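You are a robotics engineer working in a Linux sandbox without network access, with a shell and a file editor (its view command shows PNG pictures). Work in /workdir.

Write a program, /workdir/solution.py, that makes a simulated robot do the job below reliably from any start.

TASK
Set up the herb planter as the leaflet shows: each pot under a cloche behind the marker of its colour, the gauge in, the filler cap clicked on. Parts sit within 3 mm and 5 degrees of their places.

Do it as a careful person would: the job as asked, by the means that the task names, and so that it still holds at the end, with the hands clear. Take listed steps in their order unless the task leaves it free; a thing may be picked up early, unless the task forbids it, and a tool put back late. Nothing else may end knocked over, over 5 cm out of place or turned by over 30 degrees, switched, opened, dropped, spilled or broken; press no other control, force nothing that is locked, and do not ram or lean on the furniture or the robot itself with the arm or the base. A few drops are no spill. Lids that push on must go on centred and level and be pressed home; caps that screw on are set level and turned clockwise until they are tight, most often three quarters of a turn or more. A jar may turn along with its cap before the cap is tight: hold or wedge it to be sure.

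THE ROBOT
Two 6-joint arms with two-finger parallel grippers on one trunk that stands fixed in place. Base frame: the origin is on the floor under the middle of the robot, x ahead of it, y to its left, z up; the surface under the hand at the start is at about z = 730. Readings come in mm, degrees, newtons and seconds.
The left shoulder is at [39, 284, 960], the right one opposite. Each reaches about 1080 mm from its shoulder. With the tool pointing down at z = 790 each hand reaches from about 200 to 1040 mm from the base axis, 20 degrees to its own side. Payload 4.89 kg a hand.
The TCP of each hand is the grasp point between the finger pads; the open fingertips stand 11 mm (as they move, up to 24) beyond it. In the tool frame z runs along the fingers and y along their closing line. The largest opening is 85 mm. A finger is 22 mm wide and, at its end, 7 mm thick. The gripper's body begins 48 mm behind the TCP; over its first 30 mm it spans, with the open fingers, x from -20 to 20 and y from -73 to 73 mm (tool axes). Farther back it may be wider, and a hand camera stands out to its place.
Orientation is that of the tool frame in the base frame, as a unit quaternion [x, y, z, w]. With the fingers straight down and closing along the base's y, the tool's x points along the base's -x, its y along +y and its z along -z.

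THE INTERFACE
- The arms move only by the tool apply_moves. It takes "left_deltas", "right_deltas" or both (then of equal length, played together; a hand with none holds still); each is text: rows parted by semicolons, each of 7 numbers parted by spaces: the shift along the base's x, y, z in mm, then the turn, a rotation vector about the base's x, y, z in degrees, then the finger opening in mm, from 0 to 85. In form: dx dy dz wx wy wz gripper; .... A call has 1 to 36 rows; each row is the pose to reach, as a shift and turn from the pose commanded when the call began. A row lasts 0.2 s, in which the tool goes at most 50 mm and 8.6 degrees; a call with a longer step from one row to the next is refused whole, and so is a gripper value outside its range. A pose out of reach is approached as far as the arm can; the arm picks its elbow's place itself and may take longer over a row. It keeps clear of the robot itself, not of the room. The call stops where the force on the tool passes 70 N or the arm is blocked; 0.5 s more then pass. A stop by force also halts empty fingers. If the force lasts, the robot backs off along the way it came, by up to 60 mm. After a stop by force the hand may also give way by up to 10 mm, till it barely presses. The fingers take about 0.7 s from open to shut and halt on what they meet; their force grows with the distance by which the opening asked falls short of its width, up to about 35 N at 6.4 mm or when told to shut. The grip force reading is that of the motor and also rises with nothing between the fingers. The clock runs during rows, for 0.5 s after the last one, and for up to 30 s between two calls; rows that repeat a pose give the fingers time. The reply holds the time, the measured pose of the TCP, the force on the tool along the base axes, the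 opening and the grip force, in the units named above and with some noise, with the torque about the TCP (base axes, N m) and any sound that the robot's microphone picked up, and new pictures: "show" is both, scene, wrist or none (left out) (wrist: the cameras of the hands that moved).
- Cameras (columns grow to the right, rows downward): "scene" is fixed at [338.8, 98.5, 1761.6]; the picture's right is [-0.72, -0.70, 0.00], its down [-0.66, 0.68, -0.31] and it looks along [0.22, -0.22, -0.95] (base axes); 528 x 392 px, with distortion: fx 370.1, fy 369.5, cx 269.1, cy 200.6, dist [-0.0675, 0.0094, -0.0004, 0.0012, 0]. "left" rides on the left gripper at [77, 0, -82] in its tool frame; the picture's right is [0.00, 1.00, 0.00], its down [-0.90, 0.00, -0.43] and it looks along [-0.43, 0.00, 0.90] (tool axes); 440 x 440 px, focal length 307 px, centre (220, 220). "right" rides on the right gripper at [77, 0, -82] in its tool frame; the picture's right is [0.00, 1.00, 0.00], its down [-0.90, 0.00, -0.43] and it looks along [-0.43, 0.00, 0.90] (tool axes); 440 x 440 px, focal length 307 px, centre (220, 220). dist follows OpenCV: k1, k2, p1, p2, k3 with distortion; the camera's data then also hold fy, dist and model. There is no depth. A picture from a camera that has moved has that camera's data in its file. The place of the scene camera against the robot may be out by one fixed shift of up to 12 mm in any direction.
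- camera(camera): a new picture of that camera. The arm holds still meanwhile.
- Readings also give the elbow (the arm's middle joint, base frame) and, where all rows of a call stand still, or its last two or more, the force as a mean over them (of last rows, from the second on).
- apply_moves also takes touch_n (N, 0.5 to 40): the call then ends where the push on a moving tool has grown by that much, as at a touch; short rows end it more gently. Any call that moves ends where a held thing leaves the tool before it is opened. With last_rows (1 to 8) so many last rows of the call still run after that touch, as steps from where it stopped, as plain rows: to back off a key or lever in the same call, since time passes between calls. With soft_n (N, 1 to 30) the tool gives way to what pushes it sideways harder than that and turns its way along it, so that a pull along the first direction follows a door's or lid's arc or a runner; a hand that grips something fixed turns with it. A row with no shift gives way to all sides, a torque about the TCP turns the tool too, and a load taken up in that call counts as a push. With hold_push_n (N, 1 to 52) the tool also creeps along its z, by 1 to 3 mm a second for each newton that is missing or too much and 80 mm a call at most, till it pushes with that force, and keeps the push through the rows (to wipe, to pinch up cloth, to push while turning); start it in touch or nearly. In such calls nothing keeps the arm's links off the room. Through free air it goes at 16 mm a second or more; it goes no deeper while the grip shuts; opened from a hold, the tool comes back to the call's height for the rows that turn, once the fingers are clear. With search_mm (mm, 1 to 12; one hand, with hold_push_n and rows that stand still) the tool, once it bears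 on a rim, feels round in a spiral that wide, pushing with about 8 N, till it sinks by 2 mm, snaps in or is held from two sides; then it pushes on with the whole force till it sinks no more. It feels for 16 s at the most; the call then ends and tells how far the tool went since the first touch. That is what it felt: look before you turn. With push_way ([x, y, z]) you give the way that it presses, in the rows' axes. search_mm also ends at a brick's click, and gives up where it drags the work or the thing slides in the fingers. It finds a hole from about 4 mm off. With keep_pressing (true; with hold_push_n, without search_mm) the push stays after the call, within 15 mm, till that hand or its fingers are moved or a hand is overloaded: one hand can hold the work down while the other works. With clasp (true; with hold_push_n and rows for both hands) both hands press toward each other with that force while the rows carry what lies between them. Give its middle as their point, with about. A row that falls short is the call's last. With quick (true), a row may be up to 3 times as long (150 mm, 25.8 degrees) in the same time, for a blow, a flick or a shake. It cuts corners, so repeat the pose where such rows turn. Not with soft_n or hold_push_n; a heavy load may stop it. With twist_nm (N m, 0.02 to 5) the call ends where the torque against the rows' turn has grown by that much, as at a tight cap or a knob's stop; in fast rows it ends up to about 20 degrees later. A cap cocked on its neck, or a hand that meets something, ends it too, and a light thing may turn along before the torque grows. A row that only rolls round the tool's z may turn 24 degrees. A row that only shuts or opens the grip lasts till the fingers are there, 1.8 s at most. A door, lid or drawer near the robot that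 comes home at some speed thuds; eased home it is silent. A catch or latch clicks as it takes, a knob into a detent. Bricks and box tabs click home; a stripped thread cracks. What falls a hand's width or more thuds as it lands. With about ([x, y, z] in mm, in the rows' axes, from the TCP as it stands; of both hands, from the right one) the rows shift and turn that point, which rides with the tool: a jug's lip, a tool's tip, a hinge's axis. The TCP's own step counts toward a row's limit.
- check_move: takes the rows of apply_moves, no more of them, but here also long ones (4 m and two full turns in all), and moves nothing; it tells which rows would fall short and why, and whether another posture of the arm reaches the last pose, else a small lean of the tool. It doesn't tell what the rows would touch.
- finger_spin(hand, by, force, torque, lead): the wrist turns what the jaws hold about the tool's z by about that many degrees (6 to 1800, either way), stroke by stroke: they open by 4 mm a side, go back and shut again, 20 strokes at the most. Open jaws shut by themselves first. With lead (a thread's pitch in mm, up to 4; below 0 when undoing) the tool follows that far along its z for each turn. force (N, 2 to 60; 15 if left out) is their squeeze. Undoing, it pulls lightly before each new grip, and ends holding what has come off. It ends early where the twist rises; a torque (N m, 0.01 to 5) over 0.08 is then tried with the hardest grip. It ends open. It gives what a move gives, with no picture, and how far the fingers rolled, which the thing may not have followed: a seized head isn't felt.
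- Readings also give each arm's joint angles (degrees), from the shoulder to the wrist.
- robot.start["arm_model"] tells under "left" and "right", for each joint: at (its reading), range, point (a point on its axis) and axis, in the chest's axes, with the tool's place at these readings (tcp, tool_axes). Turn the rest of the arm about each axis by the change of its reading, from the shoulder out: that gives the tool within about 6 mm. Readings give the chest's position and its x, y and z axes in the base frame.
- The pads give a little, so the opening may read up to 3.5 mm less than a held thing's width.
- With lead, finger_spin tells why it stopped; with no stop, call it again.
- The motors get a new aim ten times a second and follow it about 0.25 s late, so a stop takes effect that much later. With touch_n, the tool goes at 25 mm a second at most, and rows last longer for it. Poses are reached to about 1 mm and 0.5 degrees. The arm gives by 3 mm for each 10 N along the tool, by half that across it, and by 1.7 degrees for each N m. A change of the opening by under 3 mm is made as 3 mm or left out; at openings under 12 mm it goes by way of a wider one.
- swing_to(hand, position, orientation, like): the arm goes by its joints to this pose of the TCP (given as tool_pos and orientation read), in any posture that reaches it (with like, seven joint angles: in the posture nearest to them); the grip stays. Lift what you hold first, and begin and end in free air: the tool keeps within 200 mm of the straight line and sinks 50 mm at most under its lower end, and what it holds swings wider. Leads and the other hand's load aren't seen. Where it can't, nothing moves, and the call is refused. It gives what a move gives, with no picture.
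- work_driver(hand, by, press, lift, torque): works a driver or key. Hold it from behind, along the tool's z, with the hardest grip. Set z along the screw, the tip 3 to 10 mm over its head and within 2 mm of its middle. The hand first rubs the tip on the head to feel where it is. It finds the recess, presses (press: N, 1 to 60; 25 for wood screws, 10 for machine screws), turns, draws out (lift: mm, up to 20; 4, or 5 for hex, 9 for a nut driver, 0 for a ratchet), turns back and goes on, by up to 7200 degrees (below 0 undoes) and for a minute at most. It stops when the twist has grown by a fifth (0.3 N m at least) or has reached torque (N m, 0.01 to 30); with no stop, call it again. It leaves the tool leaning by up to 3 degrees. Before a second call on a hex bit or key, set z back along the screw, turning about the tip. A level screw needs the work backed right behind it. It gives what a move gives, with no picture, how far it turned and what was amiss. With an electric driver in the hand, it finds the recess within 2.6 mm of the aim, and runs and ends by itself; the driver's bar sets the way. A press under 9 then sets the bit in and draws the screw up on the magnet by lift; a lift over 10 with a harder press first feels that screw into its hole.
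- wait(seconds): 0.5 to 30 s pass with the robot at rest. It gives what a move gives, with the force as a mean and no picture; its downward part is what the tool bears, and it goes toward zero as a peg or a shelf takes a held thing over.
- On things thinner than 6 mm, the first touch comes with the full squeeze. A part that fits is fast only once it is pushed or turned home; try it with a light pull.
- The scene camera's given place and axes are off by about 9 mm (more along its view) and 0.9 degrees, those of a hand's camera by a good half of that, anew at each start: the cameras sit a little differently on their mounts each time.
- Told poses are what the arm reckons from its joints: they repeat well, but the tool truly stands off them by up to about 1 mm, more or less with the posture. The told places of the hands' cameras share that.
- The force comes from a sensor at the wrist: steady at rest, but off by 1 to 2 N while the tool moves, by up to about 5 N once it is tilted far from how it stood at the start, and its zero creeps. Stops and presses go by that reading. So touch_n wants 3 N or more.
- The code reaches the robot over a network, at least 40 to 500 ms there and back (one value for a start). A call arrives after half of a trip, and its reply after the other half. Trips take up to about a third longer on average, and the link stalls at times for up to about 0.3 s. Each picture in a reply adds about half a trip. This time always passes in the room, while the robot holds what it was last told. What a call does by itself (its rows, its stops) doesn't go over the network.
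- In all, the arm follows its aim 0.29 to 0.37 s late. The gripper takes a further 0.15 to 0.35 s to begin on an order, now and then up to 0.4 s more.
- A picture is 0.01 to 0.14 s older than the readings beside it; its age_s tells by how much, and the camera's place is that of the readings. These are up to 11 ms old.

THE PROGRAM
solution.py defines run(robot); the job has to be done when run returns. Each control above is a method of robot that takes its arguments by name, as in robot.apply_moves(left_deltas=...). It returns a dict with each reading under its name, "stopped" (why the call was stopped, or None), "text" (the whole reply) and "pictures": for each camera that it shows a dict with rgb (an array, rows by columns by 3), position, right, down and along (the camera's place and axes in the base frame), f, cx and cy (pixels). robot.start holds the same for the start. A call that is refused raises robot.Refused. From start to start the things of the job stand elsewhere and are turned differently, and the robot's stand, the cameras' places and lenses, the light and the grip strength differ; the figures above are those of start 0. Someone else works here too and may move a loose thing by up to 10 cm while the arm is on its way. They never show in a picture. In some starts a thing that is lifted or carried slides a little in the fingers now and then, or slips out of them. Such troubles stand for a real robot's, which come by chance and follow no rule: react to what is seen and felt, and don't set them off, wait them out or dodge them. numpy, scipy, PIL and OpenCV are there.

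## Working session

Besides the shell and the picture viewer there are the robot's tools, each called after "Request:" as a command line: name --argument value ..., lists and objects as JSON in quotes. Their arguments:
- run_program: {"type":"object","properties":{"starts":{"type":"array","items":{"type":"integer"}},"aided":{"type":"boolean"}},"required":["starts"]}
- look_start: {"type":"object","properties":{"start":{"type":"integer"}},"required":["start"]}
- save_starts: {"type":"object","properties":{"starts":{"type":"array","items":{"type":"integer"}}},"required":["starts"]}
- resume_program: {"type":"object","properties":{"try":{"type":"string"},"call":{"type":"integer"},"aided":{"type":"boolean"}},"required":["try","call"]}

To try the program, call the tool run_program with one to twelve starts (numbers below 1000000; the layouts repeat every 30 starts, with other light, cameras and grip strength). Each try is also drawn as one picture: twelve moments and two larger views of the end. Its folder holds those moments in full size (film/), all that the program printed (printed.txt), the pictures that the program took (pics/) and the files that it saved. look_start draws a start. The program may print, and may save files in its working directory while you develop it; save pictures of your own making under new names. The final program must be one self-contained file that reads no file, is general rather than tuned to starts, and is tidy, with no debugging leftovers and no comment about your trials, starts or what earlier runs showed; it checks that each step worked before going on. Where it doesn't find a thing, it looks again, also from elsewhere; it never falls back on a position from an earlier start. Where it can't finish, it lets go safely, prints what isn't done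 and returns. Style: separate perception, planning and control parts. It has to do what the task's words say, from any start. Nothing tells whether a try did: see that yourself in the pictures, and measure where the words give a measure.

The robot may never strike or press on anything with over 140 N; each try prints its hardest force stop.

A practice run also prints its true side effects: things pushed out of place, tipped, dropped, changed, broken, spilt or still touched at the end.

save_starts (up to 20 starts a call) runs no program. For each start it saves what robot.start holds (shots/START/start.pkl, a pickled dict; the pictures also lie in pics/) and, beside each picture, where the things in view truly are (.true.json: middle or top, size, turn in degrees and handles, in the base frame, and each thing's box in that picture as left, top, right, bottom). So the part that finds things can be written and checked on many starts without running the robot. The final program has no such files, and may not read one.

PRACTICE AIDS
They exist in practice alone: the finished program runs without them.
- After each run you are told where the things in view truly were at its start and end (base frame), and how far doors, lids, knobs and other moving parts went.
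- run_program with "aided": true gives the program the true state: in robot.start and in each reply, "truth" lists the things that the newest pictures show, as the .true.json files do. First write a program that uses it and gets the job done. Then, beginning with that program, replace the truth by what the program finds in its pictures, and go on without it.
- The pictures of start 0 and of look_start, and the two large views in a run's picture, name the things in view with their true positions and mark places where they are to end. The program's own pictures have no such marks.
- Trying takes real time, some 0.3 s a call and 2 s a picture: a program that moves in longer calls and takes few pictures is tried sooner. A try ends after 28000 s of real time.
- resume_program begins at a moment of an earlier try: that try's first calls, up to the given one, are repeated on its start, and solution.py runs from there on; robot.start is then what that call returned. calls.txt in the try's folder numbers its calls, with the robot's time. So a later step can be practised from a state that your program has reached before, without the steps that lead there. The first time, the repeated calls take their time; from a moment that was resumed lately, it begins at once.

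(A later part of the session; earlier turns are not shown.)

View /workdir/pics/scenes0.png

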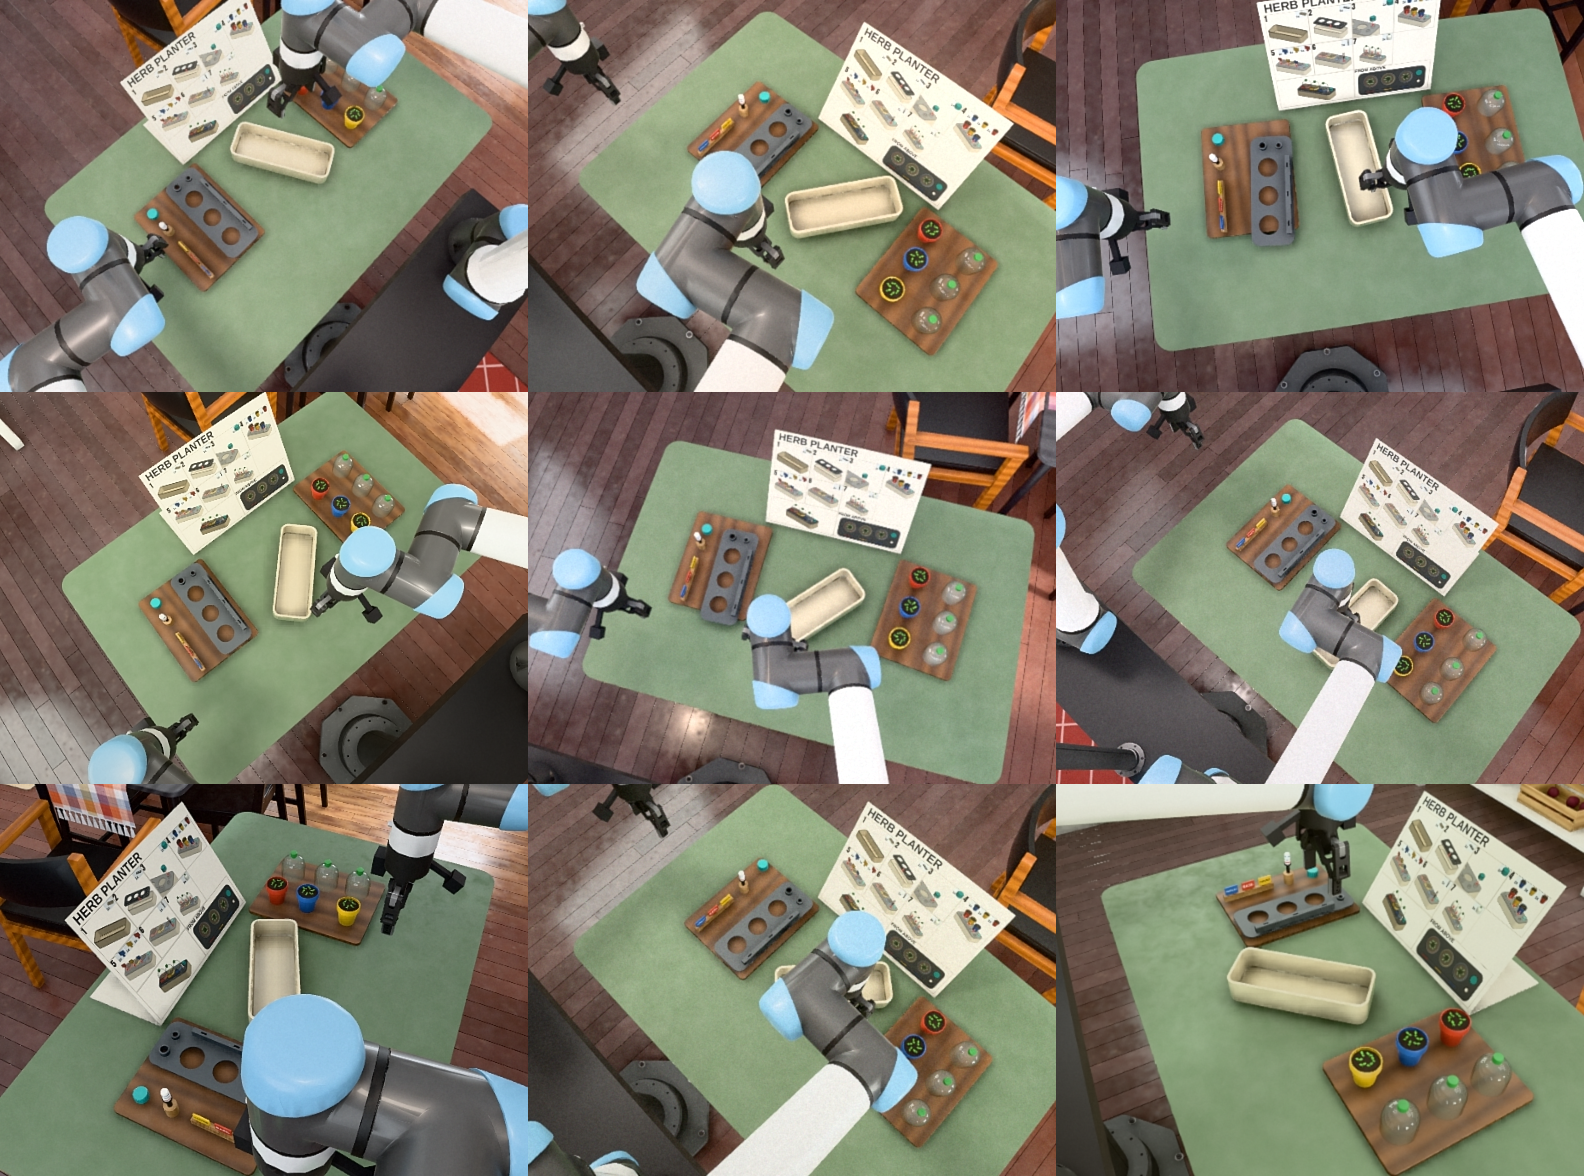

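View /workdir/pics/scenes1.png

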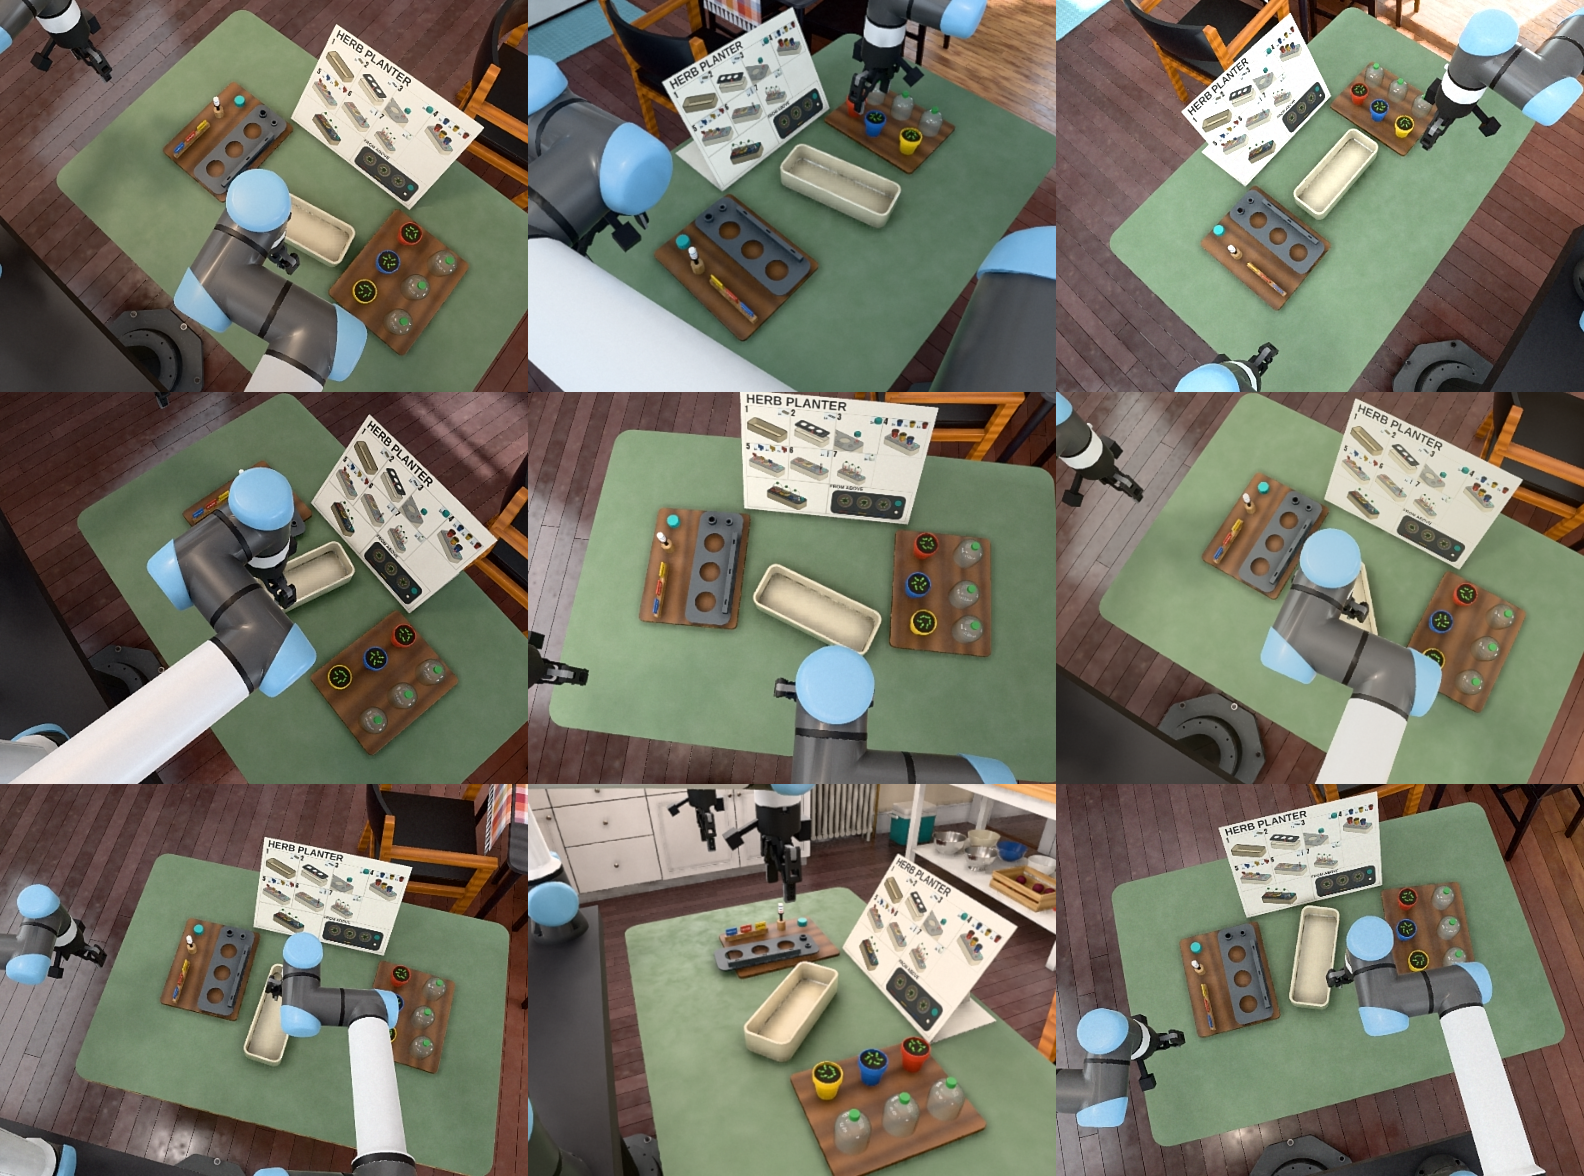

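```bash
mkdir -p /workdir/dev && cd /workdir && cat > dev/explib.py <<'EOF'
import numpy as np, cv2, pickle, json
from scipy.spatial.transform import Rotation as Rot
DOWN = np.array([[-1.,0,0],[0,1,0],[0,0,-1]])
def rz(a): return Rot.from_euler('z',a,degrees=True).as_matrix()
def ry(a): return Rot.from_euler('y',a,degrees=True).as_matrix()
def rx(a): return Rot.from_euler('x',a,degrees=True).as_matrix()
CAM_P=np.array([77.,0,-82]); CAM_A=np.array([-0.432,0,0.902])
class Ex:
    def __init__(s,robot):
        s.r=robot; s.last=robot.start
        s.p={h:np.array(robot.start[h+'_tool_pos'],float) for h in('left','right')}
        s.R={h:Rot.from_quat(robot.start[h+'_orientation']).as_matrix() for h in('left','right')}
        s.g={h:85. for h in('left','right')}
        s.n=0
    def sync(s,h):
        s.p[h]=np.array(s.last[h+'_tool_pos'],float); s.R[h]=Rot.from_quat(s.last[h+'_orientation']).as_matrix()
    def move(s,h,p=None,R=None,g=None,step=40,**kw):
        p=s.p[h] if p is None else np.array(p,float); R=s.R[h] if R is None else R
        if g is not None: s.g[h]=g
        d=p-s.p[h]; w=Rot.from_matrix(R@s.R[h].T).as_rotvec(degrees=True)
        n=max(1,int(np.ceil(max(np.linalg.norm(d)/step,np.linalg.norm(w)/8))))
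        assert n<=35
        rows=[np.r_[d*k/n,w*k/n,s.g[h]] for k in list(range(1,n+1))+[n]]
        s.last=s.r.apply_moves(**{h+'_deltas':';'.join(' '.join('%.3f'%v for v in r) for r in rows)},**kw)
        s.p[h]=p; s.R[h]=R
        e=np.array(s.last[h+'_tool_pos'])-p
        print('move',h,p.round(1),'err',e.round(1),'F',s.last[h+'_contact_force'],'gap',s.last[h+'_finger_gap'],s.last[h+'_finger_force'],s.last['stopped'],s.last[h+'_joint angles'])
        if s.last['stopped']: s.sync(h)
        return s.last
    def look(s,h,target,dist,R,name=None):
        c=np.array(target)-dist*(R@CAM_A)
        s.move(h,c-R@CAM_P,R)
        return s.shot(h,name)
    def shot(s,h,name=None):
        o=s.r.camera(camera=h); p=o['pictures'][h]
        name=name or 'x%02d'%s.n; s.n+=1
        pickle.dump(dict(pic=p,reply={k:v for k,v in o.items() if k!='pictures'}),open(name+'.pkl','wb'))
        return p
EOF
cat dev/explib.py > solution.py; cat >> solution.py <<'EOF'
def run(robot):
    e=Ex(robot)
    print(robot.start['truth'])
    R=ry(-35)@DOWN
    e.move('right',[600,-250,1050],R)
    e.look('right',[880,-250,860],380,R,'leaf')
    for y in (-110,-200,-300,-390):
        e.look('right',[905,y,915],220,R)
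    for y in (-110,-200,-300,-390):
        e.look('right',[870,y,850],220,R)
    R=ry(-20)@DOWN
    for y in (-150,-350):
        e.look('right',[835,y,780],250,R)
    e.move('right',[600,-250,1050],DOWN)
    e.look('right',[624,-266,780],260,DOWN)
    e.look('right',[624,-266,780],260,ry(25)@DOWN)
    e.move('right',[600,-450,1000],DOWN)
    e.look('right',[645,-550,780],260,DOWN)
    e.look('right',[550,-495,780],190,ry(-25)@DOWN)
    e.look('right',[550,-605,780],190,ry(-25)@DOWN)
    e.look('left',[645,0,760],260,DOWN)
    e.look('left',[645,0,760],260,ry(25)@DOWN)
    e.look('left',[740,0,760],170,DOWN)
    e.look('left',[720,122,780],200,DOWN)
    e.move('left',[650,150,950],rz(-90)@DOWN)
    e.look('left',[720,122,780],190,rz(-90)@ry(-30)@DOWN)
    e.look('left',[573,122,770],170,rz(-90)@ry(-30)@DOWN)
    e.move('left',[650,150,950],rz(-90)@DOWN)
    e.look('left',[645,0,760],220,rz(-90)@DOWN)
    e.look('left',[730,0,760],170,rz(-90)@DOWN)
EOF
```

```text
(no output)
```

Request:
run_program --starts '[0]' --aided true

```text
start 0: the program ran to its end; ended at 63 s after 53 calls; force stops 0; side effects: none; picture: runs/004_start0/film.png
truly, at the start (base frame, mm): planter trough middle [624.0, -266.0, 759.0], turned -151.0 degrees; planter deck middle [645.0, 0.0, 753.0], turned 0.0 degrees; red basil pot middle [739.0, -476.0, 768.0], turned -42.0 degrees; red basil marker middle [573.0, 122.0, 759.0], turned 0.0 degrees; cloche middle [550.0, -605.0, 778.0], turned -90.0 degrees; yellow chives pot middle [550.0, -495.0, 768.0], turned -90.0 degrees; yellow chives marker middle [618.0, 122.0, 759.0], turned 0.0 degrees; cloche middle [645.0, -605.0, 778.0], turned -90.0 degrees; blue parsley pot middle [645.0, -495.0, 768.0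], turned -90.0 degrees; blue parsley marker middle [528.0, 122.0, 759.0], turned 0.0 degrees; cloche middle [740.0, -605.0, 778.0], turned -90.0 degrees; water gauge middle [685.0, 122.0, 783.0], turned -90.0 degrees; filler cap middle [755.0, 122.0, 748.0], turned -90.0 degrees; planter deck board middle [645.0, 50.0, 750.0], turned -90.0 degrees; leaflet middle [910.0, -250.0, 863.0], turned -90.0 degrees; herb pot board middle [645.0, -550.0, 735.0], turned -90.0 degrees
truly, at the end (base frame, mm): planter trough middle [624.0, -266.0, 759.0], turned -151.0 degrees; planter deck middle [645.0, 0.0, 753.0], turned 0.0 degrees; red basil pot middle [739.0, -476.0, 768.0], turned -42.0 degrees; cloche middle [550.0, -605.0, 778.0], turned -90.0 degrees; yellow chives pot middle [550.0, -495.0, 768.0], turned -90.0 degrees; cloche middle [645.0, -605.0, 778.0], turned -90.0 degrees; blue parsley pot middle [645.0, -495.0, 768.0], turned -90.0 degrees; blue parsley marker middle [528.0, 122.0, 759.0], turned 0.0 degrees; cloche middle [740.0, -605.0, 778.0], turned -90.0 degrees; water gauge middle [685.0, 122.0, 783.0], turned -90.0 degrees; filler cap middle [755.0, 122.0, 748.0], turned -90.0 degrees; planter deck board middle [645.0, 50.0, 750.0], turned -90.0 degrees; herb pot board middle [645.0, -550.0, 735.0], turned -90.0 degrees; leaflet middle [910.0, -250.0, 863.0], turned -90.0 degrees
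.8 -150.   904.2] err [-0.3  0.3 -0.6] F [0.7, -0.9, 0.4] gap 85.2 0.0 None [12.3, 33.7, 0.0, 89.7, 142.9, 94.2, 11.3]
move right [ 756.8 -350.   904.2] err [-0.1  0.2 -0. ] F [0.0, 0.3, 0.6] gap 85.2 0.0 None [-6.0, 27.8, 0.0, 99.7, 147.4, 87.9, -5.9]
move right [ 600. -250. 1050.] err [-0.4  0.3  0.2] F [0.5, 0.0, -0.1] gap 85.2 0.0 None [3.8, 9.1, 0.0, 93.9, 103.1, 90.0, 4.0]
move right [ 588.7 -266.   932.5] err [-0.3  0.  -0. ] F [0.2, 0.0, 0.7] gap 85.2 0.0 None [2.1, 13.1, 0.0, 107.6, 120.7, 90.0, 2.3]
move right [ 656.4 -266.   933.2] err [-0.   0.1 -0.4] F [-0.8, 0.2, 0.0] gap 85.2 0.0 None [1.6, 34.1, 0.0, 73.3, 82.4, 89.2, 1.6]
move right [ 600. -450. 1000.] err [0.1 0.1 0.2] F [-0.1, 0.2, 0.2] gap 85.2 0.1 None [-17.5, 7.7, 0.0, 103.1, 110.9, 90.0, -17.3]
move right [ 609.7 -550.   932.5] err [-0.6 -0.3 -0.1] F [-0.2, 0.5, 0.2] gap 85.2 0.2 None [-27.0, 14.9, 0.0, 105.2, 120.1, 90.0, -26.8]
move right [ 507.6 -495.   858.9] err [ 0.1 -0.1 -0.9] F [0.5, -0.6, 1.1] gap 85.2 0.0 None [-34.5, 5.5, 0.0, 145.0, 171.5, 76.1, -31.8]
move right [ 507.6 -605.   858.9] err [-0.1  0.  -0.4] F [0.4, -0.1, 0.8] gap 85.2 0.0 None [-48.2, 8.7, 0.0, 139.1, 164.9, 71.6, -45.3]
move left [609.7   0.  912.5] err [ 0.2 -0.2 -0. ] F [0.2, 0.2, -0.6] gap 85.2 0.1 None [26.2, 31.8, 0.0, 83.3, 115.2, 90.0, 26.2]
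move left [677.4   0.  913.2] err [-0.   0.6 -0.1] F [0.0, 2.3, 0.3] gap 85.2 0.0 None [21.0, 53.3, 0.0, 42.9, 72.6, 81.4, 19.1]
move left [743.6   0.  831.3] err [-0.2 -0.4  0.3] F [0.0, 0.0, 0.2] gap 85.2 0.0 None [22.0, 51.1, 0.0, 61.8, 112.7, 90.0, 21.8]
move left [710.6 122.  878.4] err [-0.1  0.3 -0.2] F [-0.1, -0.3, -0.2] gap 85.2 0.1 None [13.8, 36.9, 0.0, 80.4, 117.1, 90.0, 13.6]
move left [650. 150. 950.] err [ 0.4  0.  -0.2] F [0.6, 0.1, -0.4] gap 85.2 0.1 None [12.8, 24.3, 0.0, 89.0, 113.5, 90.2, -77.0]
move left [720.  171.1 854.9] err [ 0.1  0.8 -0.2] F [-0.5, 0.1, -0.2] gap 85.2 0.1 None [-0.6, 35.8, 0.0, 92.0, 127.6, 60.1, -90.6]
move left [573.  154.6 833.6] err [-0.2  0.1  0.3] F [0.2, 0.5, -0.6] gap 85.2 0.0 None [1.2, 23.7, 0.0, 117.9, 142.6, 60.1, -88.5]
move left [650. 150. 950.] err [ 0.5 -0.2  0.4] F [0.0, 0.6, -0.4] gap 85.2 0.0 None [12.7, 24.4, 0.0, 88.8, 113.1, 89.9, -77.2]
move left [645.   18.  876.4] err [-0.4  0.3 -0.3] F [0.7, 0.6, -0.1] gap 85.2 0.0 None [23.6, 36.2, 0.0, 81.8, 117.9, 89.9, -66.3]
move left [730.   -3.6 831.3] err [ 0.2  0.3 -0.4] F [0.1, 0.3, -0.1] gap 85.2 0.1 None [22.5, 49.8, 0.0, 64.5, 114.1, 89.9, -67.4]
```

```bash
cd /workdir; ls runs/004_start0 runs/004_start0/pics | head -120; head -c 1500 runs/004_start0/printed.txt; cat runs/004_start0/calls.txt | head -8
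cat > dev/mont.py <<'EOF'
import sys,cv2,numpy as np,pickle
def load(f):
    if f.endswith('.pkl'):
        d=pickle.load(open(f,'rb')); return d['pic']['rgb'][:,:,::-1].copy()
    return cv2.imread(f)
if __name__=='__main__':
    out=sys.argv[1]; cols=int(sys.argv[2]); sc=float(sys.argv[3]); rot=int(sys.argv[4])
    ims=[]
    for f in sys.argv[5:]:
        im=load(f)
        if rot: im=im[::-1,::-1].copy()
        im=cv2.resize(im,None,fx=sc,fy=sc,interpolation=cv2.INTER_CUBIC if sc>1 else cv2.INTER_AREA)
        cv2.putText(im,f.split('/')[-1][:-4],(4,14),0,0.5,(255,0,255),1)
        ims.append(im)
    H=max(i.shape[0] for i in ims); W=max(i.shape[1] for i in ims)
    ims=[cv2.copyMakeBorder(i,0,H-i.shape[0],0,W-i.shape[1],0) for i in ims]
    while len(ims)%cols: ims.append(ims[0]*0)
    cv2.imwrite(out,np.vstack([np.hstack(ims[i:i+cols]) for i in range(0,len(ims),cols)]))
EOF
d=runs/004_start0; python3 dev/mont.py pics/m1.png 2 1.7 1 $d/leaf.pkl $d/x01.pkl $d/x02.pkl $d/x03.pkl; python3 dev/mont.py pics/m2.png 2 1.7 1 $d/x04.pkl $d/x05.pkl $d/x06.pkl $d/x07.pkl;  python3 dev/mont.py pics/m3.png 2 1.7 1 $d/x09.pkl $d/x10.pkl
```

```text
runs/004_start0:
calls.txt
film
film.png
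leaf.pkl
pics
printed.txt
solution.py
x01.pkl
x02.pkl
x03.pkl
x04.pkl
x05.pkl
x06.pkl
x07.pkl
x08.pkl
x09.pkl
x10.pkl
x11.pkl
x12.pkl
x13.pkl
x14.pkl
x15.pkl
x16.pkl
x17.pkl
x18.pkl
x19.pkl
x20.pkl
x21.pkl
x22.pkl
x23.pkl

runs/004_start0/pics:
000_left.json
000_left.png
000_right.json
000_right.png
000_scene.json
000_scene.png
003_right.json
003_right.png
006_right.json
006_right.png
008_right.json
008_right.png
010_right.json
010_right.png
013_right.json
013_right.png
015_right.json
015_right.png
017_right.json
017_right.png
020_right.json
020_right.png
022_right.json
022_right.png
025_right.json
025_right.png
027_right.json
027_right.png
031_right.json
031_right.png
033_right.json
033_right.png
037_right.json
037_right.png
039_right.json
039_right.png
042_right.json
042_right.png
044_left.json
044_left.png
046_left.json
046_left.png
049_left.json
049_left.png
051_left.json
051_left.png
055_left.json
055_left.png
057_left.json
057_left.png
061_left.json
061_left.png
063_left.json
063_left.png
[{'name': 'planter trough', 'centre': [624.0, -266.0, 759.0], 'size': [290.0, 110.0, 58.0], 'yaw': -151.0, 'tilt': 0, 'foot_top_z': [730.0, 788.0]}, {'name': 'planter deck', 'centre': [645.0, 0.0, 753.0], 'size': [290.0, 110.0, 27.0], 'yaw': 0.0, 'tilt': 0, 'foot_top_z': [740.0, 767.0]}, {'name': 'red basil pot', 'centre': [739.0, -476.0, 768.0], 'size': [56.0, 56.0, 56.0], 'yaw': -42.0, 'tilt': 0, 'foot_top_z': [740.0, 796.0]}, {'name': 'red basil marker', 'centre': [573.0, 122.0, 759.0], 'size': [34.0, 3.0, 37.0], 'yaw': 0.0, 'tilt': 0, 'foot_top_z': [741.0, 778.0]}, {'name': 'cloche', 'centre': [550.0, -605.0, 778.0], 'size': [65.0, 65.0, 76.0], 'yaw': -90.0, 'tilt': 0, 'foot_top_z': [740.0, 816.0]}, {'name': 'yellow chives pot', 'centre': [550.0, -495.0, 768.0], 'size': [56.0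, 56.0, 56.0], 'yaw': -90.0, 'tilt': 0, 'foot_top_z': [740.0, 796.0]}, {'name': 'yellow chives marker', 'centre': [618.0, 122.0, 759.0], 'size': [34.0, 3.0, 37.0], 'yaw': 0.0, 'tilt': 0, 'foot_top_z': [741.0, 778.0]}, {'name': 'cloche', 'centre': [645.0, -605.0, 778.0], 'size': [65.0, 65.0, 76.0], 'yaw': -90.0, 'tilt': 0, 'foot_top_z': [740.0, 816.0]}, {'name': 'blue parsley pot', 'centre': [645.0, -495.0, 768.0], 'size': [56.0, 56.0, 56.0], 'yaw': -90.0, 'tilt': 0, 'foot_top_z': [740.0, 796.0]}, {'name': 'blue parsley marker', 'centre': [528.0, 122.0, 759.0], 'size': [34.0, 3.0, 37.0], 'yaw': 0.0, 'tilt': 0, 'foot_top_z': [741.0, 778.0]}, {'name': 'cloche', 'centre': [740.0, -605.0, 778.0], 'size': [1 1.9 s apply_moves
2 3.4 s apply_moves
3 3.6 s camera
4 6.0 s apply_moves
5 6.2 s camera
6 7.9 s apply_moves
7 8.1 s camera
8 9.9 s apply_moves
```

View /workdir/pics/m1.png

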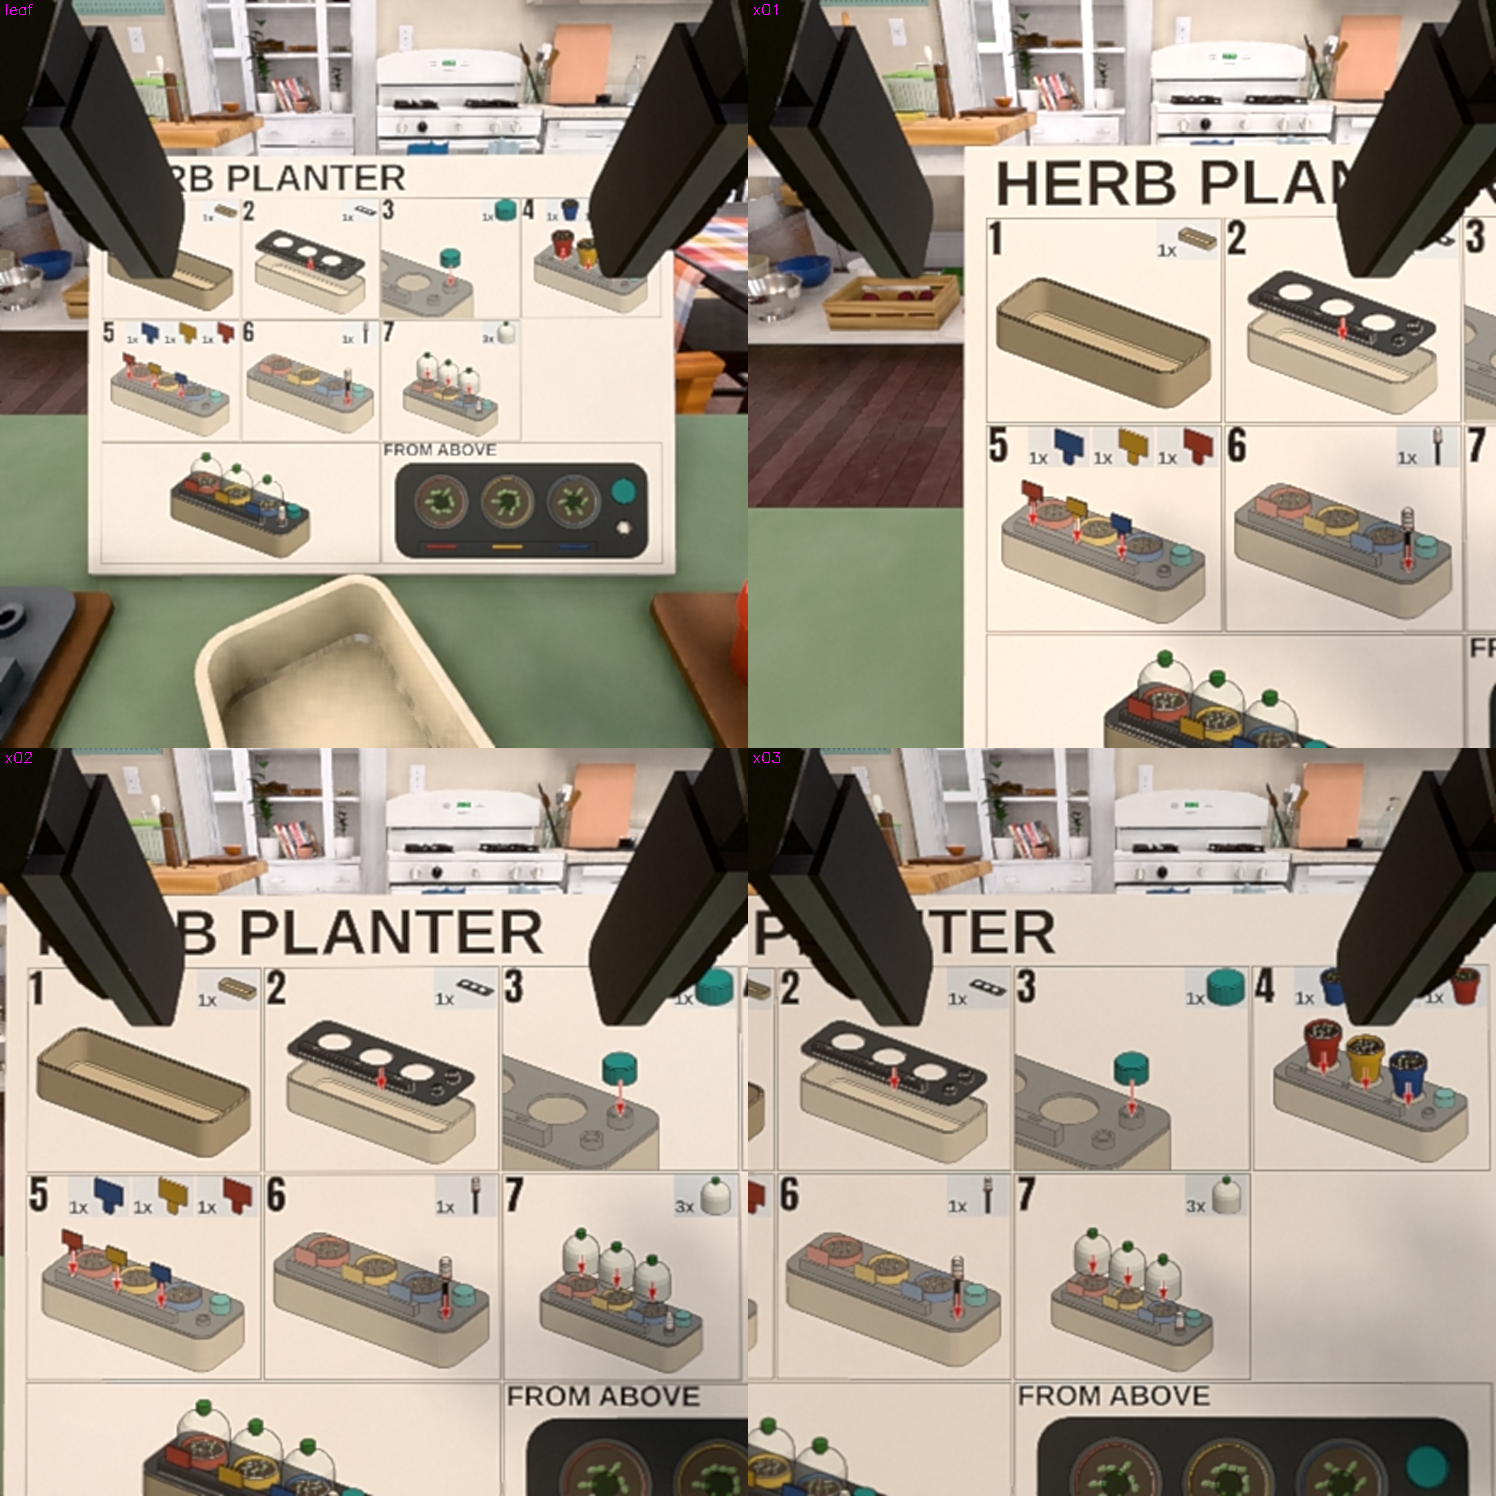

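```bash
cd /workdir; d=runs/004_start0; python3 dev/mont.py pics/m2.png 2 1.7 1 $d/x08.pkl $d/x09.pkl $d/x11.pkl $d/x12.pkl; python3 dev/mont.py pics/m3.png 2 1.7 1 $d/x13.pkl $d/x14.pkl $d/x15.pkl $d/x16.pkl;  python3 dev/mont.py pics/m4.png 2 1.7 1 $d/x17.pkl $d/x18.pkl $d/x19.pkl $d/x20.pkl; python3 dev/mont.py pics/m5.png 2 1.7 1 $d/x21.pkl $d/x22.pkl $d/x23.pkl $d/x10.pkl
```

```text
(no output)
```

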